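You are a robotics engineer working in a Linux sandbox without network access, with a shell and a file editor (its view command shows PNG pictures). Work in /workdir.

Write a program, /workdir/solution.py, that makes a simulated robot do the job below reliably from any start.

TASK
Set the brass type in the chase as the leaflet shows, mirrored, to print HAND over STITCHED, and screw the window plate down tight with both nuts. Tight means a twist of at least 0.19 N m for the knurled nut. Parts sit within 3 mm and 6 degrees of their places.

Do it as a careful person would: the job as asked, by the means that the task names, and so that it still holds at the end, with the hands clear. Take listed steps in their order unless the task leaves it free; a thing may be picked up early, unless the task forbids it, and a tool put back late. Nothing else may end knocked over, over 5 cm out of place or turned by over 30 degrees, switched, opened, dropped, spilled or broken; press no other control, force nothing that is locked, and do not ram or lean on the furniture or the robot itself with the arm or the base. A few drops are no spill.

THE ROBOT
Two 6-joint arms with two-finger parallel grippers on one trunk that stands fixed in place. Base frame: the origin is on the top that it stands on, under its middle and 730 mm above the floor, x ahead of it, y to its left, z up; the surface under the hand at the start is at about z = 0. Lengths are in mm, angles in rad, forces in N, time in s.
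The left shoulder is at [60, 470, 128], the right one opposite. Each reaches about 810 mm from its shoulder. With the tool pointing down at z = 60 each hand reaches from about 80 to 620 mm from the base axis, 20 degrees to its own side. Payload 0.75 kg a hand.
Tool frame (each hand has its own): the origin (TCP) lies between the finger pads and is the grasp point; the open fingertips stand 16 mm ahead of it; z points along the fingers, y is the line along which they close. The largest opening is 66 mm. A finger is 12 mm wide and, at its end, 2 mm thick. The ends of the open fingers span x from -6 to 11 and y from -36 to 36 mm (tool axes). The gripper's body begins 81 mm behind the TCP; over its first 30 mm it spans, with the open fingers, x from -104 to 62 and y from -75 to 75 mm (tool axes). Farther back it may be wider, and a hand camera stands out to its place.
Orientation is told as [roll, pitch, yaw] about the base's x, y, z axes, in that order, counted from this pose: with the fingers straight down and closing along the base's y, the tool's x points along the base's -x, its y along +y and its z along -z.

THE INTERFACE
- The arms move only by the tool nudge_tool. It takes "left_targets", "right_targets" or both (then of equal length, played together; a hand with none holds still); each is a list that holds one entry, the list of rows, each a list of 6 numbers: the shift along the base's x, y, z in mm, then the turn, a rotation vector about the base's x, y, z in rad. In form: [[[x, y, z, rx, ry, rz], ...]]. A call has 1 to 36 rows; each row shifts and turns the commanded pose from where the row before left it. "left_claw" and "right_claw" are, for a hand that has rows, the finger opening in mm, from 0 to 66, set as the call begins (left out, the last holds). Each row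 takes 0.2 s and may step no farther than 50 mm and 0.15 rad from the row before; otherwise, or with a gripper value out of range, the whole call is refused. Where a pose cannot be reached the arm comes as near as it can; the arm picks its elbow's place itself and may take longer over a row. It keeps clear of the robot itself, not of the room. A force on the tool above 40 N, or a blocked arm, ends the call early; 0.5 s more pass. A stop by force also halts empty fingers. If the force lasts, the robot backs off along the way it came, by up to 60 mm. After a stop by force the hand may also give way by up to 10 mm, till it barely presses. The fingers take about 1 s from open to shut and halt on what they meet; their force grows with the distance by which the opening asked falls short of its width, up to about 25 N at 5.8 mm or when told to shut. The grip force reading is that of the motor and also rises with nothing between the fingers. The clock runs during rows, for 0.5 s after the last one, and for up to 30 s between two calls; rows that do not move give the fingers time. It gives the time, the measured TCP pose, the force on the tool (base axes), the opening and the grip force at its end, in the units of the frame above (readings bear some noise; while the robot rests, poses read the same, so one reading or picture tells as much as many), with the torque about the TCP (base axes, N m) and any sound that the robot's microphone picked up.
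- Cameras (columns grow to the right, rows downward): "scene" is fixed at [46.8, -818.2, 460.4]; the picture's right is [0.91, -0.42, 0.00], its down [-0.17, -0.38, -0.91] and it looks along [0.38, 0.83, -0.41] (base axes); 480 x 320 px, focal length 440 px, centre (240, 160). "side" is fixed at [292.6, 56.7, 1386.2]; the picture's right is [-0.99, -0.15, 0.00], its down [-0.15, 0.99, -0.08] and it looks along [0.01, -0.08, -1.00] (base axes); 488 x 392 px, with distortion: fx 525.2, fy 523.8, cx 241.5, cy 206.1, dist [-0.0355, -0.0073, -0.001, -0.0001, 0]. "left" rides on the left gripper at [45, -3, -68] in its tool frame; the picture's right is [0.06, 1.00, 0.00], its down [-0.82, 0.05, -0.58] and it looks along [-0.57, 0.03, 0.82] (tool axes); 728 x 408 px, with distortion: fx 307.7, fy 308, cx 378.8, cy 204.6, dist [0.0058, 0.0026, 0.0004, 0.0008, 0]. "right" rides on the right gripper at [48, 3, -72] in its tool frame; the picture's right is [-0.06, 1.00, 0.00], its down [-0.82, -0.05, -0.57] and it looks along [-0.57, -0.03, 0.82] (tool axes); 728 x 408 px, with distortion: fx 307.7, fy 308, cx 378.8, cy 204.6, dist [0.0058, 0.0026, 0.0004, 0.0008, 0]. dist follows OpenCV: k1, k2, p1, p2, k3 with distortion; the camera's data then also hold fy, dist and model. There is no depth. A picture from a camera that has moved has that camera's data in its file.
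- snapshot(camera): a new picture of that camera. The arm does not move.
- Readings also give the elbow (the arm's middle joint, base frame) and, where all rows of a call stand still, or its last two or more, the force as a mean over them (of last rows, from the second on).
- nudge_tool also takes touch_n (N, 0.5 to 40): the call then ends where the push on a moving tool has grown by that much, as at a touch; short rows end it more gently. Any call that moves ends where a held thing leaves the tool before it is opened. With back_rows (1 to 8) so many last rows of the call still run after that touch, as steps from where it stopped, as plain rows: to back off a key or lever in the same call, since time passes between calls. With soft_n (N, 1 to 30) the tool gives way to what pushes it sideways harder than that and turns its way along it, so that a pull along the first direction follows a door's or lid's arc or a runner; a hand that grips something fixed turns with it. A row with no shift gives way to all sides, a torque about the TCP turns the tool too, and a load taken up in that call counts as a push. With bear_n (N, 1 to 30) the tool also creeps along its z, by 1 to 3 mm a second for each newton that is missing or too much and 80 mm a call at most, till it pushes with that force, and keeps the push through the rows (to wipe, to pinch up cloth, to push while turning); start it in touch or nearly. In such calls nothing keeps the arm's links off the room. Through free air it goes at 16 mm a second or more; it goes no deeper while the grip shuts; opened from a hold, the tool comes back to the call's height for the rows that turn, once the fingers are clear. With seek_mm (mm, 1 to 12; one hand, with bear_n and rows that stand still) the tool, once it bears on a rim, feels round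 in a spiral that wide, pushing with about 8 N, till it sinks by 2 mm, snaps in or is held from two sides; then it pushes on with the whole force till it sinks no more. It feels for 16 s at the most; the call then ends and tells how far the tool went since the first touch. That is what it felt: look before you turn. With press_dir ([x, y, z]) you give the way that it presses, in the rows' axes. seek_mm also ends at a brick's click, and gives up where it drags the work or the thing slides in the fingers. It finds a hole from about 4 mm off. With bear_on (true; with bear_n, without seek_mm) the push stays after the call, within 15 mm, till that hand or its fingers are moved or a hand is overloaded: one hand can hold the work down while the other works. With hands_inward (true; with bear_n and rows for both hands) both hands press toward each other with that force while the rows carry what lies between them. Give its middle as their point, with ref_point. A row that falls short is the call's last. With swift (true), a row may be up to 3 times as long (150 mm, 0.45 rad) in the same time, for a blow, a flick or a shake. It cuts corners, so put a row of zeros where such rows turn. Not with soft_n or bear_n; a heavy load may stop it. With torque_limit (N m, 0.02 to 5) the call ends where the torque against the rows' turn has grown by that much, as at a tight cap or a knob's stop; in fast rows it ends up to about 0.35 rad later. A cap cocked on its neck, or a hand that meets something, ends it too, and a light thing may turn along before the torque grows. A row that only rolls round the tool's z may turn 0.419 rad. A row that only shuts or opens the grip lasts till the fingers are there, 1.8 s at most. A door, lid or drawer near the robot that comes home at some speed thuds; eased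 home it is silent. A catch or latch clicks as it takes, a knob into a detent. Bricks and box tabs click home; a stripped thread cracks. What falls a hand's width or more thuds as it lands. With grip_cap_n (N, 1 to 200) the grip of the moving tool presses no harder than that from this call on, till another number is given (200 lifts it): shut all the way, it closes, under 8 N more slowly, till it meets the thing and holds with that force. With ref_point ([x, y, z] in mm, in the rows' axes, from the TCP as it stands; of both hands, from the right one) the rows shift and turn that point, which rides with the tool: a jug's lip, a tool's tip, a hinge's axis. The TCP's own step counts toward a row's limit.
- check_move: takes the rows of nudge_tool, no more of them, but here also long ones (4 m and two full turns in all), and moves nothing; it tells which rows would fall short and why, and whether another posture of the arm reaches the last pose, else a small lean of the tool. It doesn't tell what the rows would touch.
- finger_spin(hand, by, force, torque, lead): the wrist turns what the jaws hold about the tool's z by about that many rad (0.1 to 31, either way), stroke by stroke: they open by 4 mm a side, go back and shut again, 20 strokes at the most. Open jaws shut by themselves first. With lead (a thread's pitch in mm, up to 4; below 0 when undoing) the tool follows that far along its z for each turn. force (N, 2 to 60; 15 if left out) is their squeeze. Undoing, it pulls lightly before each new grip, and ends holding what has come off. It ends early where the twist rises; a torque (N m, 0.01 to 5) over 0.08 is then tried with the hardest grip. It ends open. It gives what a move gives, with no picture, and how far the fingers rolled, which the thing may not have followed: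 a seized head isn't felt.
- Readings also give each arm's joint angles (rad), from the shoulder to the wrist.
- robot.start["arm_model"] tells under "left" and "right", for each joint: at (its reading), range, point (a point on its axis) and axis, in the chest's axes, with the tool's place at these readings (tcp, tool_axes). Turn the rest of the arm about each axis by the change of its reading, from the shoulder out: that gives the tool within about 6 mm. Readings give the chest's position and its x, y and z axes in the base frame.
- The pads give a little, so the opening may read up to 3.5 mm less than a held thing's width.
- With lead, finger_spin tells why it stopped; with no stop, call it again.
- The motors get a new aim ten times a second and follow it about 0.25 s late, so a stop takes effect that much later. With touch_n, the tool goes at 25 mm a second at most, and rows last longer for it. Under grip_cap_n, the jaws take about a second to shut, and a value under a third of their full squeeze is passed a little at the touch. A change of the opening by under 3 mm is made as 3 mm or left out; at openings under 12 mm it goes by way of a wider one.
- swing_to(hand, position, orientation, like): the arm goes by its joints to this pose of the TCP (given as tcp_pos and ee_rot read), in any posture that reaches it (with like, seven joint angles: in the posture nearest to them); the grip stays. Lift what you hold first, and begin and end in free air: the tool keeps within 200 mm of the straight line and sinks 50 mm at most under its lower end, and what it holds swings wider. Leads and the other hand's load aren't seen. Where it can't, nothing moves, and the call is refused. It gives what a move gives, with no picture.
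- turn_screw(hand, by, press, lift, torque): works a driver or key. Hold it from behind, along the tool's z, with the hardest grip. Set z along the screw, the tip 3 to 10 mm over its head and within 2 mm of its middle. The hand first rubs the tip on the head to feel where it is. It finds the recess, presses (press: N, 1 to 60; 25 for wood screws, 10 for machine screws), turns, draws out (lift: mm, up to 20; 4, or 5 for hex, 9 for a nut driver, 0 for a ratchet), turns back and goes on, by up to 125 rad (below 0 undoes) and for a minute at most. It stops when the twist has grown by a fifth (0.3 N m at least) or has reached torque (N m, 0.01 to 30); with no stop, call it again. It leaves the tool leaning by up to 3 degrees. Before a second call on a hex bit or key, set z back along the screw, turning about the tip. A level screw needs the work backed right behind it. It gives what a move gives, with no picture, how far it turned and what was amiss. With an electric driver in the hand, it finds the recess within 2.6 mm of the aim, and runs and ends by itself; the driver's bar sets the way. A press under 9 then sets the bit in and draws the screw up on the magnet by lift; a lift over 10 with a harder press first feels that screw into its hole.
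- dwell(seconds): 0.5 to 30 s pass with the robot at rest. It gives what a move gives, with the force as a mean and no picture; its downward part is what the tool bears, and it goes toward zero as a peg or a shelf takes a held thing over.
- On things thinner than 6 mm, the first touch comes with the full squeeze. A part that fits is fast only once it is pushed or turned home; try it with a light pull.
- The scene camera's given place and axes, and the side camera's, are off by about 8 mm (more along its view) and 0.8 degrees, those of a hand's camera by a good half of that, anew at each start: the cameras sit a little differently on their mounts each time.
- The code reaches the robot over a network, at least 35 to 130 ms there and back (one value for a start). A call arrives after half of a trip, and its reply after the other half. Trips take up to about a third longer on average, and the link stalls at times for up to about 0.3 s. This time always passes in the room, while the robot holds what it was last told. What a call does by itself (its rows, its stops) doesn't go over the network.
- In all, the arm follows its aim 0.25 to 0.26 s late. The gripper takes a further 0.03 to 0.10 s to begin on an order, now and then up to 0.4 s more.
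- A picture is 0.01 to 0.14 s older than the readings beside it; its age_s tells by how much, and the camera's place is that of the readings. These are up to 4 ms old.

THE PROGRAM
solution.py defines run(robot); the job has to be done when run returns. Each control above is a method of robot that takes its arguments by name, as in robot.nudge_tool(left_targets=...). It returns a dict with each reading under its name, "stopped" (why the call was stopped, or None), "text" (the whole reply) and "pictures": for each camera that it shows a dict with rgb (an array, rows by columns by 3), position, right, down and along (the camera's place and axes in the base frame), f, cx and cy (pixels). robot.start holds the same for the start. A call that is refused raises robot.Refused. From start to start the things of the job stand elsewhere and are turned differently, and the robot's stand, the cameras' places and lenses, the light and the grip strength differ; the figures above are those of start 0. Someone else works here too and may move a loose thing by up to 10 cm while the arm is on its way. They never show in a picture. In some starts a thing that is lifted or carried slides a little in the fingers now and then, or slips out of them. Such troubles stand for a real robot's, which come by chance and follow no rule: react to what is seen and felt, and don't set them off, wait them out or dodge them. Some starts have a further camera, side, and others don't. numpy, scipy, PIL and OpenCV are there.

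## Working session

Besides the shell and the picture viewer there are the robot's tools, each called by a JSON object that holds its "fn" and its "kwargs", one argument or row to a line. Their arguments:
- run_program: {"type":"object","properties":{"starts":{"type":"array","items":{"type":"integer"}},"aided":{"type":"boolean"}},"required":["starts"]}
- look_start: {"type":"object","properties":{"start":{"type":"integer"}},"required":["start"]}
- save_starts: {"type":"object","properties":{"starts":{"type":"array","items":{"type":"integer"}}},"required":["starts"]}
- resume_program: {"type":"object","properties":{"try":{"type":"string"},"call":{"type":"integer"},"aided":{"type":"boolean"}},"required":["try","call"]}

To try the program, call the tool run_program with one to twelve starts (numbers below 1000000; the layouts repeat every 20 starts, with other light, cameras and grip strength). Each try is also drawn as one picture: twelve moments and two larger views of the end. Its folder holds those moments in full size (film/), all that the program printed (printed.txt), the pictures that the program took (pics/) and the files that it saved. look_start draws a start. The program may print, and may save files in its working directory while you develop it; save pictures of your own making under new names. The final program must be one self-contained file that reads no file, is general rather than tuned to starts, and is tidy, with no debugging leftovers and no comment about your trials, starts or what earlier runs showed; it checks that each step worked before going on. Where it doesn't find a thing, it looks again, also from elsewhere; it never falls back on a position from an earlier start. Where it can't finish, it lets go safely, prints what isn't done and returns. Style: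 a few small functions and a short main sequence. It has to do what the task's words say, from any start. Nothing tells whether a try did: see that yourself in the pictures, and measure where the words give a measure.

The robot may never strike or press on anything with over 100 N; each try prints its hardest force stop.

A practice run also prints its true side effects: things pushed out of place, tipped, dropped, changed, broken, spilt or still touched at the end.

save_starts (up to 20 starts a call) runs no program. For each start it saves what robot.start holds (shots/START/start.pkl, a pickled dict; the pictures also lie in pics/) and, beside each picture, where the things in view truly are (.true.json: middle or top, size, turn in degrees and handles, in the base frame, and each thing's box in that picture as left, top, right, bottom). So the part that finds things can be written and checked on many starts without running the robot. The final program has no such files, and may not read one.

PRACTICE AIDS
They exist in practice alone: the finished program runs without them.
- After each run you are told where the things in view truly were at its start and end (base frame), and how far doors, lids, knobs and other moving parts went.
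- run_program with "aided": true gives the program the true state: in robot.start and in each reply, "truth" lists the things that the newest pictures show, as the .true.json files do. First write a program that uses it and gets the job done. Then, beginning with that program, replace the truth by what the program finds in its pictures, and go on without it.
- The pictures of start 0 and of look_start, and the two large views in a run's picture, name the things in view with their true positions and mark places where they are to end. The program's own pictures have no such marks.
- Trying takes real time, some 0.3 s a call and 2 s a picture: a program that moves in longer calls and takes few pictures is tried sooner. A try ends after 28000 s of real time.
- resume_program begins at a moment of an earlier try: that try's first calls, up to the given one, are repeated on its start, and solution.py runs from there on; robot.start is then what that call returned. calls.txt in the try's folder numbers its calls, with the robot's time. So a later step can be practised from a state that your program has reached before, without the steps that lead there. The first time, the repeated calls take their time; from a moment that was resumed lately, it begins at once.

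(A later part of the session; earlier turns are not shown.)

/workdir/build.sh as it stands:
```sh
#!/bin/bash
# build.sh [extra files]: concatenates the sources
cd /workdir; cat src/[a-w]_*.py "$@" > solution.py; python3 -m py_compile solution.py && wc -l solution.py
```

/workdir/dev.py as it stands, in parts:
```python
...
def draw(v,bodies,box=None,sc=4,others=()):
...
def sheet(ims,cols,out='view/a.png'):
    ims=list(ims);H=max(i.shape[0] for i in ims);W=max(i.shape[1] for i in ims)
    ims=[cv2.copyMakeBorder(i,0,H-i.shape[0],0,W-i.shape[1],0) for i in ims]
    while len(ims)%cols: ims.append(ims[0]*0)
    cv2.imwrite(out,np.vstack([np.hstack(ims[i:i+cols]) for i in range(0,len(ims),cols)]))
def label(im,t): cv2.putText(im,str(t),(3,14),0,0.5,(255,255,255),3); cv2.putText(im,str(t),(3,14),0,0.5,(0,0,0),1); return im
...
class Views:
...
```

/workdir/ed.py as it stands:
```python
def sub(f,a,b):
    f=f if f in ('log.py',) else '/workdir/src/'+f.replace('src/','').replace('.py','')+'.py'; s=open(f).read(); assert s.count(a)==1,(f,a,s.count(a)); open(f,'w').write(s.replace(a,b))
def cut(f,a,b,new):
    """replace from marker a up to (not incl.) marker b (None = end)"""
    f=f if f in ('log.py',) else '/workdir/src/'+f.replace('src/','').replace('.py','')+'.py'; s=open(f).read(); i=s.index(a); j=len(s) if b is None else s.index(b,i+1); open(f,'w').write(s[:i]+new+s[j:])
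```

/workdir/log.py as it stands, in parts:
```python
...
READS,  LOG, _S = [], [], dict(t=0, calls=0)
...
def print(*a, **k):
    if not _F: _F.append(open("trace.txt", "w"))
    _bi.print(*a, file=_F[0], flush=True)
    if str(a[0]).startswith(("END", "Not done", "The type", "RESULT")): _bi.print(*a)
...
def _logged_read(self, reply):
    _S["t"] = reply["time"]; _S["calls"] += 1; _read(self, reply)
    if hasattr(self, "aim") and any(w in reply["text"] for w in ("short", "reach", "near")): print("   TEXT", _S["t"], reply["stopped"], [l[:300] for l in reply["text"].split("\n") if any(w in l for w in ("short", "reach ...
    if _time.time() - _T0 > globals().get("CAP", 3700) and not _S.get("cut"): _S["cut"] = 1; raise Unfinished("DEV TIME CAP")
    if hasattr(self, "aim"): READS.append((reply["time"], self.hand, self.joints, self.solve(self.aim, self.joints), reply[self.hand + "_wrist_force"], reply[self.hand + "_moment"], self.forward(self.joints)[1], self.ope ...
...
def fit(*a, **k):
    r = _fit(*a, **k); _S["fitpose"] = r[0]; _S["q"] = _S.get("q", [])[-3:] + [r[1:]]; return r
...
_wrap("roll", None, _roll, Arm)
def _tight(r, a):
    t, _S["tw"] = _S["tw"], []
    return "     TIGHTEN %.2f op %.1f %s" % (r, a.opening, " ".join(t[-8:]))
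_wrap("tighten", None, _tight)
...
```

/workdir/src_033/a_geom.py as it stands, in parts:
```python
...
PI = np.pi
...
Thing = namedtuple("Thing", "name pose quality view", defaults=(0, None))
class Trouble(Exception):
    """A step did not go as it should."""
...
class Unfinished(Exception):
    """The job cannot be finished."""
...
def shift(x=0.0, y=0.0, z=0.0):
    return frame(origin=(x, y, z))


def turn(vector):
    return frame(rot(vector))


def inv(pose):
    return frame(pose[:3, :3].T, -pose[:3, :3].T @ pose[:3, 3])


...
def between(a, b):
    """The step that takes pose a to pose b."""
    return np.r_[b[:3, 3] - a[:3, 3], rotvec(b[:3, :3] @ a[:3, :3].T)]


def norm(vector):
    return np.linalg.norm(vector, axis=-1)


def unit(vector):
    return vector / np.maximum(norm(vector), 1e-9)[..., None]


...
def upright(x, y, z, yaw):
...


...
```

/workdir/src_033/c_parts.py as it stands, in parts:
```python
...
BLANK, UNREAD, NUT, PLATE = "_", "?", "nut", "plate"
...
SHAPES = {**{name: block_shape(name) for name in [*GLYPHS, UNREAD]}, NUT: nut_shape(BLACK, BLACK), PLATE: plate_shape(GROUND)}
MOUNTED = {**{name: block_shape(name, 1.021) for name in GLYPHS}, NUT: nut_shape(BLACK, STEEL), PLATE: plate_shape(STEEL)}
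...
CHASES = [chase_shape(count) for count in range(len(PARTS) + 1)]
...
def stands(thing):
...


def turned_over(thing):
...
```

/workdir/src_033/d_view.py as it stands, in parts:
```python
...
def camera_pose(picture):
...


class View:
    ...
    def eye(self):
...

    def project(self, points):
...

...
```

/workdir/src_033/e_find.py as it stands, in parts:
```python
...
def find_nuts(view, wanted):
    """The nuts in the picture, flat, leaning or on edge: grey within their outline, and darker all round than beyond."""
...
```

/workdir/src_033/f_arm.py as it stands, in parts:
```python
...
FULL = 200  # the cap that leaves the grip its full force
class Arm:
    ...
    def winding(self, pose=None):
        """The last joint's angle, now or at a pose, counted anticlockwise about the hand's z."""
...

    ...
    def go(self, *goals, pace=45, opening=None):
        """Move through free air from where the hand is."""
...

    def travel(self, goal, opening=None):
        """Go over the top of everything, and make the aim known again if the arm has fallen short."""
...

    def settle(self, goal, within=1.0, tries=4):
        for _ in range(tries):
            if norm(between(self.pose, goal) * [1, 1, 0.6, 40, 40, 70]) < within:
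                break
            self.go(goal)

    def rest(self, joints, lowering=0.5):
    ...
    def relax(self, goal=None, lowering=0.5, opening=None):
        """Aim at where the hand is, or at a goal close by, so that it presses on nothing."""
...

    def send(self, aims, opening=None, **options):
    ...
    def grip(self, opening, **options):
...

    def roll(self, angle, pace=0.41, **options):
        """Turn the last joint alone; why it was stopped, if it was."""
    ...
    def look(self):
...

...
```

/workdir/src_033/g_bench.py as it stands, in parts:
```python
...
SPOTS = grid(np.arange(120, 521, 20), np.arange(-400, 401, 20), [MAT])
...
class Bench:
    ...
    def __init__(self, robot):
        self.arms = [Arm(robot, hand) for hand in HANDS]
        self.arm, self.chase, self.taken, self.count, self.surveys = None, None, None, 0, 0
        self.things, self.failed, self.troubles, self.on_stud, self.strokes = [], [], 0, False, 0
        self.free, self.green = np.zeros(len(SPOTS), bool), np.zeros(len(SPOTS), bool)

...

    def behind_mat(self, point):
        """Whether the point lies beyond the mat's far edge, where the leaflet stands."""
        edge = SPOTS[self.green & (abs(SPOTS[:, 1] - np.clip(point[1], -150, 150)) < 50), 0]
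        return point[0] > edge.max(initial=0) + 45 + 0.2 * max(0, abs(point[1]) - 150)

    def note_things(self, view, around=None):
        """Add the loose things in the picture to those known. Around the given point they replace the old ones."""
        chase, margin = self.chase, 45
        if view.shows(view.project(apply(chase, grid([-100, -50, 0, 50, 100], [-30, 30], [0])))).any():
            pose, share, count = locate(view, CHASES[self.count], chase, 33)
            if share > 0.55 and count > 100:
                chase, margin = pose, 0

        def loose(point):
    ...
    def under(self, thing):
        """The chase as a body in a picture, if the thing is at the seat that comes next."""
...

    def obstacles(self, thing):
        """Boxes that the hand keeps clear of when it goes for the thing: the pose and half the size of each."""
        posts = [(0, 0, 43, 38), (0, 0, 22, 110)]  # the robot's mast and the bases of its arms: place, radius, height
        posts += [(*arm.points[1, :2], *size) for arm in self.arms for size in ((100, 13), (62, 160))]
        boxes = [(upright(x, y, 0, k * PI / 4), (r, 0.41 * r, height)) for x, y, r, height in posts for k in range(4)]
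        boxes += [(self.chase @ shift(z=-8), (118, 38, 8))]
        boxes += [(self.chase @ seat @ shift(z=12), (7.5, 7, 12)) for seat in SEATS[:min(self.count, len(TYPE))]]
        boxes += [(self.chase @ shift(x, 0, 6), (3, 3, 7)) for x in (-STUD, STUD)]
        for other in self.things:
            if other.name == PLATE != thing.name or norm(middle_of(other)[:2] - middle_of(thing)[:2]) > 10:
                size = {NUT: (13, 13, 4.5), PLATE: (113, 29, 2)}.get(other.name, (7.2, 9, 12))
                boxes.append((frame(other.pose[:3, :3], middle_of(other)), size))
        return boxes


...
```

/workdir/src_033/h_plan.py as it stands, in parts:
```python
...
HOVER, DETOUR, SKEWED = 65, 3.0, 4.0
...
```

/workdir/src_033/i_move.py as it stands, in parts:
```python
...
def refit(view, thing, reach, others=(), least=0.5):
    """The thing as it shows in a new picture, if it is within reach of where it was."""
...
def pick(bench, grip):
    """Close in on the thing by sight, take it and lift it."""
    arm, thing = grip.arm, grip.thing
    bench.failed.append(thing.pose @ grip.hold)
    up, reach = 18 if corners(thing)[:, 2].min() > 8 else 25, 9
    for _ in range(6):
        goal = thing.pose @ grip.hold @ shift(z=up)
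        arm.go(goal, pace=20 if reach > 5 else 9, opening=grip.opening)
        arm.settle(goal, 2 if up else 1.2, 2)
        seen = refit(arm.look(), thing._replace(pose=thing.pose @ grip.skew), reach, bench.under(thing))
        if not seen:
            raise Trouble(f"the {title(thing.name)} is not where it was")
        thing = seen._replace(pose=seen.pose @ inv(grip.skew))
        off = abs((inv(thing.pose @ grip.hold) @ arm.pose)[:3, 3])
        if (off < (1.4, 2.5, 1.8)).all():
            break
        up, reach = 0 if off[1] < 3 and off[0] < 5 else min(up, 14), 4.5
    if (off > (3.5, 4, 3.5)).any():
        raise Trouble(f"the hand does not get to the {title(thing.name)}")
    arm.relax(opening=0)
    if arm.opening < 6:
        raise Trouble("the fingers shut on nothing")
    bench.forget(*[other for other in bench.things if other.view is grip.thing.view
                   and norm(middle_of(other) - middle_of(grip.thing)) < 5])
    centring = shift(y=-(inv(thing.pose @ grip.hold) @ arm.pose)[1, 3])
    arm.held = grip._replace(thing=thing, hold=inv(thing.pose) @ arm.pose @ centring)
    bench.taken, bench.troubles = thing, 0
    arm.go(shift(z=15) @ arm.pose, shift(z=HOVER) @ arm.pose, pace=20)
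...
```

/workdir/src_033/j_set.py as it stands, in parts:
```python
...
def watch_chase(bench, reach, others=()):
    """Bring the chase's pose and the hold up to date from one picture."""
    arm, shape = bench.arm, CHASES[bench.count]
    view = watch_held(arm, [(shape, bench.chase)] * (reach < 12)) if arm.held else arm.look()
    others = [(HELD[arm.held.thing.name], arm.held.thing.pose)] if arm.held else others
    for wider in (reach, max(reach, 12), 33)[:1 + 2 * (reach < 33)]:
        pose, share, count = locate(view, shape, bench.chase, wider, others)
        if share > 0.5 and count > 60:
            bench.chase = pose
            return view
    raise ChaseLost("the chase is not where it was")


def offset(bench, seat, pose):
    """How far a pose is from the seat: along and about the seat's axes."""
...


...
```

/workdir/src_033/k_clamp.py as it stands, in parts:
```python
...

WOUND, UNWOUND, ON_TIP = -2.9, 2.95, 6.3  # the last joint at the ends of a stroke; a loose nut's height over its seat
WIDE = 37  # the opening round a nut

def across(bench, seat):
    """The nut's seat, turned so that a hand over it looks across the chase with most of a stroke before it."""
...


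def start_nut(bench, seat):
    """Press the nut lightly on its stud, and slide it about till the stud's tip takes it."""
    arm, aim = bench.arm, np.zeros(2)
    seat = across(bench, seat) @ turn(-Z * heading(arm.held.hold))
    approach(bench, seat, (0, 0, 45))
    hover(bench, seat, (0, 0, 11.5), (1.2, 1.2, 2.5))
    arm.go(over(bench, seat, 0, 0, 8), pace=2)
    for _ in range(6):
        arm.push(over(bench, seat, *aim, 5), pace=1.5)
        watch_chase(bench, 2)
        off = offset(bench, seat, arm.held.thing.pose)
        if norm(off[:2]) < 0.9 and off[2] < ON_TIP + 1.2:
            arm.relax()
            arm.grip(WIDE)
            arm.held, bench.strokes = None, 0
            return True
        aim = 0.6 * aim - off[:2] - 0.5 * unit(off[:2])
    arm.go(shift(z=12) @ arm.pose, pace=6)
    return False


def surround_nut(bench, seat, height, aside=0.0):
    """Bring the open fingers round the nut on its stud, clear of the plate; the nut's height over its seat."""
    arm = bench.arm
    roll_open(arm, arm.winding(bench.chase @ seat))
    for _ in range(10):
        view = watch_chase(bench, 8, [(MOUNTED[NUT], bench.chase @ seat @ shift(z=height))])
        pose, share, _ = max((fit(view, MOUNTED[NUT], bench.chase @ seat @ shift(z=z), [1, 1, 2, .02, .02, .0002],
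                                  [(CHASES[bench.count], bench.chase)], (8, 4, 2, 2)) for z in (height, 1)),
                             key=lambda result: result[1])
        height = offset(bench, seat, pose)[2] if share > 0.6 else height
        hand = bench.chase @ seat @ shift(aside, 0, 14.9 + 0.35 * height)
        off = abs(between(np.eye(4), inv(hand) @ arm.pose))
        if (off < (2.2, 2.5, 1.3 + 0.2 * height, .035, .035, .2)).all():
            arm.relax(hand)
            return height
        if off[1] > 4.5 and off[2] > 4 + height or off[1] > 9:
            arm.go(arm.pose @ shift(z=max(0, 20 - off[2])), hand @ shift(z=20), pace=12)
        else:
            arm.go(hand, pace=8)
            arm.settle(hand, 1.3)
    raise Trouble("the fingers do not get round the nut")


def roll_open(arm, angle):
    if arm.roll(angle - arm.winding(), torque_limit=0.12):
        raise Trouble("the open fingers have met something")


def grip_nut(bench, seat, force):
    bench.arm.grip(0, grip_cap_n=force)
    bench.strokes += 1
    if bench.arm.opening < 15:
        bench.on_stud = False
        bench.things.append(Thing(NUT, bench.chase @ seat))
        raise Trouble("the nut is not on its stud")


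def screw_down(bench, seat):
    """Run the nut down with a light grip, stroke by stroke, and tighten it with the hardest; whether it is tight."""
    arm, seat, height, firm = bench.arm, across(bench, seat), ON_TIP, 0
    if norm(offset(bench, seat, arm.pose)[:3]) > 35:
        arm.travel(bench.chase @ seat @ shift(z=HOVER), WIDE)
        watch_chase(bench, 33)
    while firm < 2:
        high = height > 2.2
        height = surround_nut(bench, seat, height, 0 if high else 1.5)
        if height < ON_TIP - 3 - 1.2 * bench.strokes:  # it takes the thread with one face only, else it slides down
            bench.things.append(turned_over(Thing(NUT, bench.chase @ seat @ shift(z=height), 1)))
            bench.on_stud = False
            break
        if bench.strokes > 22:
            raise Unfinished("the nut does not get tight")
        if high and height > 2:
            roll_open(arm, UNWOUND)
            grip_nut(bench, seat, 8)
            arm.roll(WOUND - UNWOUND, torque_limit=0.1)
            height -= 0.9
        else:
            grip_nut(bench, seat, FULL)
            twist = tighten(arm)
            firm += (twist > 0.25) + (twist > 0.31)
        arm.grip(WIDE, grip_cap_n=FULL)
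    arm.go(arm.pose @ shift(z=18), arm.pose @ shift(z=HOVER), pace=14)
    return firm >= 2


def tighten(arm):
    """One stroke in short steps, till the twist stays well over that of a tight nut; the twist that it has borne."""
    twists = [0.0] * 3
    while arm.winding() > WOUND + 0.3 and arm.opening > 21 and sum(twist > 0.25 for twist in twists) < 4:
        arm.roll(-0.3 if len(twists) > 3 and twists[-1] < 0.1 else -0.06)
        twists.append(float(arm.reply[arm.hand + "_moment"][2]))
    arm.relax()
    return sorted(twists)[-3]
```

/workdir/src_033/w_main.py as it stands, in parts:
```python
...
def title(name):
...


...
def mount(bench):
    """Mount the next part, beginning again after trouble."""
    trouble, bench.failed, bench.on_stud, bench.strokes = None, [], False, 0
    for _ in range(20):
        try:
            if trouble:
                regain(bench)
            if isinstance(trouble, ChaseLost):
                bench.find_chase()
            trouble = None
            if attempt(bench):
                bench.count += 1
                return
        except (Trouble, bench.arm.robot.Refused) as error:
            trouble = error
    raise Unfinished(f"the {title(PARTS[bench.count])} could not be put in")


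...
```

View /workdir/view/a.png

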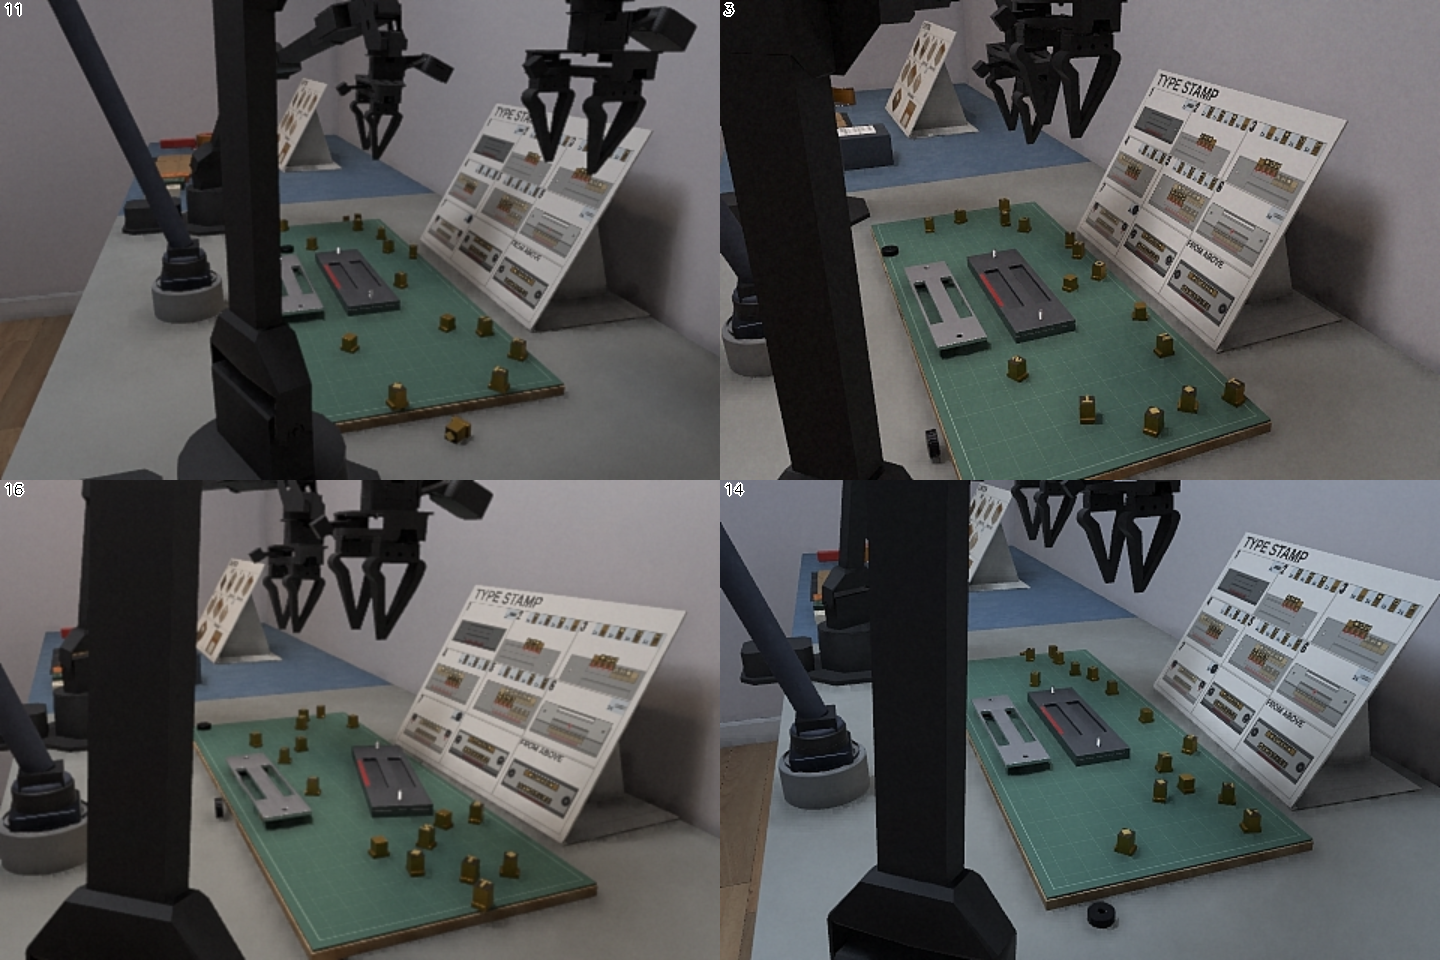

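```bash
cd /workdir && cat > /tmp/c.py <<'E'
from dev import *
D={11:[(535,330),(420,243),(651,130),(497,104),(565,386),(378,218)],3:[(498,350),(357,233),(627,120),(440,70),(551,421),(288,198)],16:[(563,363),(399,258),(686,131),(477,107),(596,404),(348,224)],14:[(573,327),(434,208),(722,100),(525,54),(648,358),(365,165)]}
np.set_printoptions(precision=0,suppress=True)
for s,P in D.items():
    p=pickle.load(open(f'shots/{s}/start.pkl','rb'))['pictures']['scene']; C=camera_pose(p)
    ray=lambda u: C[:3,:3]@np.r_[(np.array(u)/1.5-[p['cx'],p['cy']])/p['f'],1]
    lev=lambda u,z: C[:3,3]+ray(u)*(z-C[2,3])/ray(u)[2]
    a,b=lev(P[0],2),lev(P[1],2); n=unit(b-a)
    top=lambda u,q: C[:3,3]+ray(u)*((q-C[:3,3])@n)/(ray(u)@n)
    print(s,'bottom',a,b,'top',top(P[2],a),top(P[3],b),'mat',lev(P[4],15),lev(P[5],15))
    try:
        S=pickle.load(open(f'runs/033_start{s}/states.pkl','rb'))[0]; g=S['green']
        print('   green edge',[SPOTS[g&(abs(SPOTS[:,1]-y)<50),0].max() for y in (-250,-150,0,150,250)], 'y range',SPOTS[g,1].min(),SPOTS[g,1].max(), 'chase',S['chase'][:3,3])
    except Exception as e: print(e)
E
./py /tmp/c.py
```

```text
11 bottom [ 468. -205.    2.] [456. 199.   2.] top [ 615. -201.  268.] [607. 203. 268.] mat [ 411. -359.   15.] [417. 353.  15.]
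   green edge [np.float64(400.0), np.float64(420.0), np.float64(420.0), np.float64(420.0), np.float64(420.0)] y range -360.0 340.0 chase [259. -10.  26.]
3 bottom [ 488. -205.    2.] [481. 220.   2.] top [ 643. -202.  273.] [637. 223. 276.] mat [ 448. -355.   15.] [416. 416.  15.]
   green edge [np.float64(440.0), np.float64(460.0), np.float64(460.0), np.float64(460.0), np.float64(440.0)] y range -360.0 340.0 chase [278. -10.  37.]
16 bottom [ 548. -199.    2.] [550. 233.   2.] top [ 692. -200.  262.] [693. 232. 255.] mat [ 501. -303.   15.] [536. 437.  15.]
   green edge [np.float64(500.0), np.float64(500.0), np.float64(520.0), np.float64(520.0), np.float64(520.0)] y range -300.0 400.0 chase [440.  42.  24.]
14 bottom [ 512. -236.    2.] [534. 182.   2.] top [ 659. -243.  265.] [685. 174. 261.] mat [ 532. -333.   15.] [495. 426.  15.]
   green edge [np.float64(480.0), np.float64(480.0), np.float64(500.0), np.float64(480.0), np.float64(480.0)] y range -300.0 380.0 chase [337.  43.  32.]
```

```bash
cd /workdir
cat > /tmp/e.py <<'E'
from ed import *
# contact-aware settle
sub('f_arm','''    def settle(self, goal, within=1.0, tries=4):
        for _ in range(tries):
            if norm(between(self.pose, goal) * [1, 1, 0.6, 40, 40, 70]) < within:
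                break
            self.go(goal)
''','''    def pressed(self):
        """Whether the hand feels more than its joints' friction."""
        force = self.reply[self.hand + "_wrist_force"]
        return force[2] > 10 or norm(force) > 22

    def settle(self, goal, within=1.0, tries=4):
        for _ in range(tries):
            if self.pressed() or norm(between(self.pose, goal) * [1, 1, 0.6, 40, 40, 70]) < within:
                break
            self.go(goal)

    def take_up_sag(self, goal):
        """Shift the aim by what the resting hand has drifted from the goal."""
        sag = goal[:3, 3] - self.pose[:3, 3]
        if norm(sag) > 2:
            self.send([shift(*sag) @ self.aim] * 2)
''')
cut('i_move','''    for _ in range(6):
        goal = thing.pose @ grip.hold @ shift(z=up)''','''    arm.relax(opening=0)''','''    for tries_left in range(5, -1, -1):
        goal = thing.pose @ grip.hold @ shift(z=up)
        arm.go(goal, pace=20 if reach > 5 else 9, opening=grip.opening)
        arm.settle(goal, 2 if up else 1.2, 2)
        seen = refit(arm.look(), thing._replace(pose=thing.pose @ grip.skew), reach, bench.under(thing))
        if not seen:
            raise Trouble(f"the {title(thing.name)} is not where it was")
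        thing = seen._replace(pose=seen.pose @ inv(grip.skew))
        off = abs((inv(thing.pose @ grip.hold) @ arm.pose)[:3, 3])
        if (off < ((3.5, 4, 5) if arm.pressed() else (1.4, 2.5, 1.8) if tries_left else (3.5, 4, 3.5))).all():
            break
        if not tries_left or up and arm.pressed():
            raise Trouble(f"the hand does not get to the {title(thing.name)}")
        up, reach = 14 if arm.pressed() else 0 if off[1] < 3 and off[0] < 5 else min(up, 14), 4.5
''')
# the leaflet's board
cut('g_bench','    def behind_mat(self, point):','    def note_things','''    def far_edge(self, y=0, width=150):
        return SPOTS[self.green & (abs(SPOTS[:, 1] - y) < width), 0].max(initial=0)

    def behind_mat(self, point):
        """Whether the point lies beyond the mat's far edge, where the leaflet stands."""
        return point[0] > self.far_edge(np.clip(point[1], -150, 150), 50) + 45 + 0.2 * max(0, abs(point[1]) - 150)

''')
sub('g_bench','''        boxes += [(self.chase @ shift(z=-8), (118, 38, 8))]
''','''        leaflet = upright(self.far_edge() + 25, 0, 0, -PI / 2) @ turn(X * 1.06) @ shift(0, 150, -40)
        boxes += [(leaflet, (225, 160, 40)), (self.chase @ shift(z=-8), (118, 38, 8))]
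''')
sub('j_set','''        if share > 0.5 and count > 60:''','''        agrees = wider == 33 and norm(pose[:3, 3] - bench.chase[:3, 3]) < 5
        if share > (0.42 if agrees else 0.5) and count > 60:''')
# nuts
sub('g_bench','''        self.things, self.failed, self.troubles, self.on_stud, self.strokes = [], [], 0, False, 0
''','''        self.things, self.failed, self.troubles = [], [], 0
        self.on_stud, self.strokes, self.twists = False, 0, []
''')
sub('w_main','trouble, bench.failed, bench.on_stud, bench.strokes = None, [], False, 0','trouble, bench.failed, bench.on_stud, bench.strokes, bench.twists = None, [], False, 0, []')
sub('k_clamp','arm.held, bench.strokes = None, 0','arm.held, bench.strokes, bench.twists = None, 0, []')
sub('k_clamp','''WOUND, UNWOUND, ON_TIP = -2.9, 2.95, 6.3  # the last joint at the ends of a stroke; a loose nut's height over its seat
''','''WOUND, UNWOUND = -2.9, 2.95  # the last joint at the ends of a stroke
ON_TIP, NEARLY_DOWN = 6.3, 2.1  # a nut's heights over its seat
''')
cut('k_clamp','def surround_nut','def roll_open','''def round_nut(bench, seat, height):
    """The hand's pose round the nut. For the hardest grip the nut lies deeper in the pads, or it would slip out."""
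    return bench.chase @ seat @ shift(2.2 * (height < NEARLY_DOWN), 0, 14.9 + 0.35 * height)


def surround_nut(bench, seat, height):
    """Bring the open fingers round the nut on its stud, clear of the plate; the nut's height over its seat."""
    arm = bench.arm
    roll_open(arm, arm.winding(bench.chase @ seat))
    for tries in range(10):
        view = watch_chase(bench, 8, [(MOUNTED[NUT], bench.chase @ seat @ shift(z=height))])
        pose, share, _ = max((fit(view, MOUNTED[NUT], bench.chase @ seat @ shift(z=z), [1, 1, 2, .02, .02, .0002],
                                  [(CHASES[bench.count], bench.chase)], (8, 4, 2, 2)) for z in (height, 1)),
                             key=lambda result: result[1])
        height = offset(bench, seat, pose)[2] if share > 0.6 else height
        hand = round_nut(bench, seat, height)
        off = abs(between(np.eye(4), inv(hand) @ arm.pose))
        if (off < (1.4 + 0.15 * tries, 2.5, 1.3 + 0.2 * max(height, 0), .035, .035, .2)).all():
            arm.relax(hand)
            return height
        if off[1] > 4.5 and off[2] > 4 + height or off[1] > 9:
            arm.go(arm.pose @ shift(z=max(0, 20 - off[2])), hand @ shift(z=20), pace=12)
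        else:
            arm.go(hand, pace=8)
            arm.settle(hand, 1.3)
    raise Trouble("the fingers do not get round the nut")


''')
cut('k_clamp','def grip_nut',None,'''def grip_nut(bench, seat, height, force):
    bench.arm.take_up_sag(round_nut(bench, seat, height))
    bench.arm.grip(0, grip_cap_n=force)
    bench.strokes += 1
    if bench.arm.opening < 15:
        bench.on_stud = False
        bench.things.append(Thing(NUT, bench.chase @ seat))
        raise Trouble("the nut is not on its stud")


def tight(twists):
    """Whether the highest twists read are well over 0.19 N m, with up to 0.06 N m of them being the wrist's friction."""
    borne = sorted(twist for twist in twists if twist > 0.15)
    return len(borne) > 2 and np.mean(borne[-3:]) > max(0.255, 0.29 - 0.001 * len(borne))


def tighten(arm, twists):
    """One stroke in short steps, noting the twists, till the nut is tight or the fingers begin to slip on it."""
    step, peak, twist = 0.06, 0, 0
    while arm.winding() > WOUND + 0.3 and arm.opening > 21 and not tight(twists) and twist > (peak - 0.09) * (peak > 0.2) - 1e-9:
        arm.roll(-step)
        twist = max(0.0, arm.reply[arm.hand + "_moment"][2])
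        twists.append(twist)
        step, peak = 0.3 if twist < 0.1 else 0.06, max(peak, twist)
    arm.relax()


def screw_down(bench, seat):
    """Run the nut down with a light grip, stroke by stroke, and tighten it with the hardest; whether it is tight."""
    arm, seat, height = bench.arm, across(bench, seat), ON_TIP
    if norm(offset(bench, seat, arm.pose)[:3]) > 35:
        arm.travel(bench.chase @ seat @ shift(z=HOVER), WIDE)
        watch_chase(bench, 33)
    while not tight(bench.twists):
        height = surround_nut(bench, seat, height)
        if height < ON_TIP - 3 - 1.2 * bench.strokes:  # it takes the thread with one face only, else it slides down
            bench.things.append(turned_over(Thing(NUT, bench.chase @ seat @ shift(z=height), 1)))
            bench.on_stud = False
            break
        if bench.strokes > 25:
            raise Unfinished("the nut does not get tight")
        if height < NEARLY_DOWN:
            grip_nut(bench, seat, height, FULL)
            tighten(arm, bench.twists)
        else:
            roll_open(arm, UNWOUND)
            grip_nut(bench, seat, height, 8)
            arm.roll(WOUND - UNWOUND, torque_limit=0.1)
            height -= 0.9
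        if arm.opening < 19:
            raise Trouble("the nut has slipped from the fingers")
        arm.grip(WIDE, grip_cap_n=FULL)
    arm.go(arm.pose @ shift(z=18), arm.pose @ shift(z=HOVER), pace=14)
    return tight(bench.twists)
''')
cut('k_clamp','def tighten','def screw_down','''def tighten(arm, twists):
    """One stroke in short steps, noting the twists, till the nut is tight or the fingers begin to slip on it."""
    step, peak = 0.06, 0
    while arm.winding() > WOUND + 0.3 and arm.opening > 21 and not tight(twists):
        arm.roll(-step)
        twists.append(arm.reply[arm.hand + "_moment"][2])
        step, peak = 0.3 if twists[-1] < 0.1 else 0.06, max(peak, twists[-1])
        if peak > max(0.2, twists[-1] + 0.09):
            break
    arm.relax()


''')
sub('log.py','''def _tight(r, a):
    t, _S["tw"] = _S["tw"], []
    return "     TIGHTEN %.2f op %.1f %s" % (r, a.opening, " ".join(t[-8:]))''','''def _tight(r, a, tw):
    t, _S["tw"] = _S["tw"], []
    return "     TIGHTEN %.2f %s op %.1f %s" % (np.mean(sorted(tw + [0] * 3)[-3:]), tight(tw), a.opening, " ".join(t[-8:]))''')
sub('log.py','''    if _time.time() - _T0 >''','''    if any(w in reply["text"] for w in ("crack", "thud", "sound", "heard", "click")): print("   SOUND", _S["t"], [l[:200] for l in reply["text"].split("\\n") if any(w in l for w in ("crack", "thud", "sound", "heard", "click"))])
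    if _time.time() - _T0 >''')
E
./py /tmp/e.py && ./build.sh log.py; grep -n "nut" runs/033_start14/trace.txt | grep -E "sight|ASIDE" | cut -c1-130; grep -n "nut" runs/033_start7/trace.txt | grep -E "sight|ASIDE" | cut -c1-130; cat p3.py
```

```text
1811 solution.py
220:  sight v202 nut [ 207 -318    2   -3] 0.99 -> nut [ 224 -320   10    7] 1.00
231:  sight v214 nut~-1.0 [331 -62  46 176] 1.00 -> nut~-1.0 [323 -67  34 176] 0.96
234:  ASIDE v219 nut~0.0 [ 320 -120   28   90] 1.00
235:  sight v220 nut~0.0 [ 320 -120   28   90] 1.00 -> nut~0.5 [ 322 -105   37  171] 0.89
236:  sight v221 nut~0.5 [ 322 -105   37  171] 0.89 -> nut~0.0 [ 314 -112   25 -117] 0.89
239:  ASIDE v227 nut [ 280 -100   19 -120] 1.00
240:  sight v228 nut [ 280 -100   19 -120] 1.00 -> nut [266 -90  24   4] 0.97
251:  sight v240 nut~-1.0 [331 -62  46 176] 1.00 -> nut~-1.0 [324 -68  34 176] 0.93
254:  ASIDE v245 nut~0.0 [ 340 -140   28  -90] 1.00
255:  sight v246 nut~0.0 [ 340 -140   28  -90] 1.00 -> nut~0.5 [ 340 -122   36  171] 0.89
256:  sight v247 nut~0.5 [ 340 -122   36  171] 0.89 -> nut~0.2 [ 331 -130   24 -170] 0.99
259:  ASIDE v253 nut [ 280 -100   19 -121] 1.00
260:  sight v254 nut [ 280 -100   19 -121] 1.00 -> nut [264 -90  24   5] 0.96
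278:  sight v274 nut~-1.0 [331 -62  46 176] 1.00 -> nut~-1.0 [324 -67  34 176] 0.94
281:  ASIDE v279 nut~-0.0 [ 320 -120   28   90] 1.00
282:  sight v280 nut~-0.0 [ 320 -120   28   90] 1.00 -> nut~0.5 [320 -97  38 162] 0.85
283:  sight v281 nut~0.5 [320 -97  38 162] 0.85 -> nut~0.1 [ 314 -111   21 -151] 0.99
286:  ASIDE v286 nut [ 280 -100   20 -120] 1.00
287:  sight v287 nut [ 280 -100   20 -120] 1.00 -> nut [266 -90  24   6] 0.99
298:  sight v299 nut~-1.0 [331 -62  46 176] 1.00 -> nut~-1.0 [323 -67  34 176] 0.91
301:  ASIDE v304 nut~-0.0 [ 340 -140   28  -90] 1.00
302:  sight v305 nut~-0.0 [ 340 -140   28  -90] 1.00 -> nut~0.6 [ 340 -124   36  160] 0.87
303:  sight v306 nut~0.6 [ 340 -124   36  160] 0.87 -> nut~0.1 [ 331 -132   24  170] 0.98
306:  ASIDE v312 nut [ 280 -100   19 -120] 1.00
307:  sight v313 nut [ 280 -100   19 -120] 1.00 -> nut [265 -89  19 120] 0.98
310:  sight v316 nut [265 -89  19 120] 0.98 -> nut [261 -96  21  -1] 0.94
321:  sight v329 nut~-1.0 [330 -62  47 176] 1.00 -> nut~-1.0 [324 -67  34 176] 1.00
324:  ASIDE v335 nut~0.0 [ 340 -140   28   90] 1.00
325:  sight v336 nut~0.0 [ 340 -140   28   90] 1.00 -> nut~0.5 [ 341 -123   36  163] 0.89
326:  sight v337 nut~0.5 [ 341 -123   36  163] 0.89 -> nut~0.2 [ 332 -131   22  146] 0.96
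329:  ASIDE v342 nut [ 280 -100   20 -121] 1.00
330:  sight v343 nut [ 280 -100   20 -121] 1.00 -> nut [266 -87  24   6] 1.00
345:  sight v360 nut~-1.0 [330 -62  47 176] 1.00 -> nut~-1.0 [323 -67  34 176] 0.96
348:  ASIDE v366 nut~-0.0 [ 340 -140   28   89] 1.00
349:  sight v367 nut~-0.0 [ 340 -140   28   89] 1.00 -> nut~0.5 [ 341 -121   36  171] 0.88
350:  sight v368 nut~0.5 [ 341 -121   36  171] 0.88 -> nut~0.1 [ 333 -129   25  165] 0.94
353:  ASIDE v374 nut [ 280  -80   20 -119] 1.00
354:  sight v375 nut [ 280  -80   20 -119] 1.00 -> nut [266 -72  21 -64] 0.98
244:  sight v258 nut [101 275  33   0] 0.99 -> nut [106 276  25 -17] 1.00
288:  sight v285 nut [59 24 15  2] 0.86 -> nut [ 65  21  15 118] 0.82
291:  sight v288 nut [ 65  21  15 118] 0.82 -> nut [64 22 11  0] 0.87
294:  ASIDE v294 nut [240 200  20 -60] 1.00
295:  sight v295 nut [240 200  20 -60] 1.00 -> nut [236 201  22   3] 1.01
305:  sight v305 nut~-1.0 [251 145  44   6] 1.00 -> nut~-1.0 [249 152  42   6] 0.91
308:  ASIDE v310 nut~0.0 [300 200  28 -90] 1.00
309:  sight v311 nut~0.0 [300 200  28 -90] 1.00 -> nut~0.7 [ 293  188   36 -176] 0.87
310:  sight v312 nut~0.7 [ 293  188   36 -176] 0.87 -> nut~0.0 [289 195  25 106] 0.81
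313:  ASIDE v317 nut [340 120  20 121] 1.00
314:  sight v318 nut [340 120  20 121] 1.00 -> nut [331 124  23   0] 0.98
315:  sight v319 nut [331 124  23   0] 0.98 -> nut [331 124  22  -1] 1.00
328:  sight v334 nut~-1.0 [251 145  44   6] 1.00 -> nut~-1.0 [252 154  41   6] 0.94
331:  ASIDE v340 nut~0.0 [260 220  28 -90] 1.00
332:  sight v341 nut~0.0 [260 220  28 -90] 1.00 -> nut~0.7 [ 253  205   35 -174] 0.86
333:  sight v342 nut~0.7 [ 253  205   35 -174] 0.86 -> nut~0.4 [251 213  26 175] 0.85
336:  sight v344 nut~0.4 [251 213  26 175] 0.85 -> nut~0.0 [259 220  24 113] 0.93
337:  sight v345 nut~0.0 [259 220  24 113] 0.93 -> nut~0.0 [251 213  29 128] 0.61
340:  ASIDE v350 nut [340 120  19 120] 1.00
341:  sight v351 nut [340 120  19 120] 1.00 -> nut [333 125  23   0] 1.00
342:  sight v352 nut [333 125  23   0] 1.00 -> nut [333 124  22   0] 0.97
351:  sight v361 nut~-1.0 [251 145  44   6] 1.00 -> nut~-1.0 [252 154  41   6] 0.95
354:  ASIDE v369 nut~0.0 [340 160  28   0] 1.00
355:  sight v370 nut~0.0 [340 160  28   0] 1.00 -> nut~0.0 [325 165  29 -32] 0.95
358:  ASIDE v375 nut [340 100  19 120] 1.00
359:  sight v376 nut [340 100  19 120] 1.00 -> nut [329 105  21   3] 0.98
360:  sight v377 nut [329 105  21   3] 0.98 -> nut [331 104  28  -2] 1.01
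from dev import *
import types
def bench_from(run, k):
    s=int(run.split('start')[1]); st=pickle.load(open(f'shots/{s%20}/start.pkl','rb')); robot=types.SimpleNamespace(start=st,check_move=lambda **k:dict(text='every row is in reach')); b=Bench(robot)
    S=pickle.load(open(f'runs/{run}/states.pkl','rb'))[k]
    b.chase,b.count,b.free,b.green=S['chase'],S['count'],S['free'],S['green']; b.things=[Thing(*t) for t in S['things']]; b.arm=b.arms[0]; return b
if __name__=='__main__':
 for run in ['030_start%d'%k for k in (0,1,2,5,9,12,13,16,19)]:
  for count in (17,18):
    b=bench_from(run,-1); b.count=count; b.things=[]
    t=turned_over(Thing(NUT,b.chase@SEATS[count]@shift(z=1),1)); txt=''
    for k in range(4):
        g=choose_grip(b,t); b.forget(t)
        if g is None: txt+='NOGRIP'; break
        b.arm=g.arm; txt+=' %s d%d(%.1f) z%.2f'%(g.arm.hand[0],g.direct,g.cost,t.pose[2,2])
        if g.direct and stands(t): break
        c,h,t=resting_place(b,g)
        if t is None: txt+='NOROOM'; break
        txt+=' [%.1f %s]'%(c,t.pose[:2,3].round())
        b.things.append(t)
    print(run,count,txt)
```

```bash
cd /workdir && cat > /tmp/c.py <<'E'
from dev import *
ims=[]
cases=[('033_start14',i,p) for i,p in ((220,(320,-120,90)),(246,(340,-140,-90)),(280,(320,-120,90)),(305,(340,-140,-90)),(336,(340,-140,90)),(367,(340,-140,89)))]+[('033_start7',i,p) for i,p in ((311,(300,200,-90)),(341,(260,220,-90)),(370,(340,160,0)))]
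VV={}
for run,i,(x,y,h) in cases:
    V=VV.setdefault(run,Views(run)); v=V[i]
    # hint: axis horizontal, along the hand's closing axis or x
    cands=[]
    hand=V.L[i-1]['hand']; held=V.L[i-1]['held']
    ax=(hand@inv(held[1]))[:3,2]; yaw=np.arctan2(ax[1],ax[0])
    hint=Thing(NUT,upright(x,y,27.7,yaw)@turn(Y*PI/2))
    r=refit(v,hint,24,least=0.3)
    seen=find_nuts(v,lambda p:norm(p[:2]-(x,y))<60)
    print(run,i,'axis',ax,'refit',r and (r.pose[:3,3],r.pose[:3,2],round(r.quality,2)),'seen',[(t.pose[:3,3],t.pose[:3,2],round(t.quality,2)) for t in seen])
    c=v.project((r or hint).pose[:3,3]).astype(int); box=(c[0]-55,c[1]-55,c[0]+55,c[1]+55)
    ims.append(label(draw(v,[(SHAPES[NUT],(r or hint).pose)],box,3),i))
sheet(ims,5)
E
./py /tmp/c.py
```

```text
033_start14 220 axis [ 1.    0.01 -0.08] refit (array([ 324.45, -105.1 ,   41.96]), array([0.99, 0.01, 0.1 ]), np.float64(0.63)) seen [(array([ 322.15, -104.53,   37.38]), array([-0.83, -0.08,  0.55]), np.float64(0.89))]
033_start14 246 axis [ 1.   -0.01 -0.08] refit (array([ 342.3 , -123.25,   41.54]), array([0.99, 0.01, 0.1 ]), np.float64(0.47)) seen [(array([ 339.75, -122.49,   36.09]), array([-0.83, -0.12,  0.55]), np.float64(0.89))]
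033_start14 280 axis [ 1.   -0.01 -0.08] refit (array([322.95, -98.15,  43.01]), array([0.99, 0.03, 0.13]), np.float64(0.56)) seen [(array([320.3 , -97.28,  37.65]), array([-0.82, -0.18,  0.54]), np.float64(0.85))]
033_start14 305 axis [ 1.    0.   -0.08] refit (array([ 342.82, -125.09,   42.67]), array([0.99, 0.02, 0.14]), np.float64(0.57)) seen [(array([ 340.04, -124.28,   36.23]), array([-0.82, -0.1 ,  0.57]), np.float64(0.87))]
033_start14 336 axis [ 1.    0.01 -0.09] refit (array([ 342.4 , -123.45,   39.45]), array([1.  , 0.04, 0.07]), np.float64(0.55)) seen [(array([ 341.2 , -123.13,   36.18]), array([-0.82, -0.14,  0.55]), np.float64(0.89))]
033_start14 367 axis [ 1.   -0.01 -0.08] refit (array([ 342.11, -121.55,   39.29]), array([1.  , 0.01, 0.07]), np.float64(0.51)) seen [(array([ 340.82, -121.14,   35.93]), array([-0.83, -0.11,  0.55]), np.float64(0.88))]
033_start7 311 axis [ 1.   -0.   -0.08] refit (array([293.16, 188.27,  37.77]), array([ 1.  , -0.02, -0.01]), np.float64(0.67)) seen [(array([293.03, 188.04,  35.52]), array([-0.74,  0.08,  0.67]), np.float64(0.87))]
033_start7 341 axis [ 1.    0.   -0.08] refit (array([253.34, 205.3 ,  36.48]), array([ 1.  , -0.03, -0.02]), np.float64(0.73)) seen [(array([253.35, 205.18,  34.98]), array([-0.74,  0.11,  0.66]), np.float64(0.86))]
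033_start7 370 axis [-0.   -1.   -0.08] refit (array([325.69, 164.69,  31.25]), array([ 0.02, -1.  ,  0.01]), np.float64(0.86)) seen [(array([325.47, 165.22,  29.3 ]), array([ 0.02, -1.  ,  0.01]), np.float64(0.95))]
```

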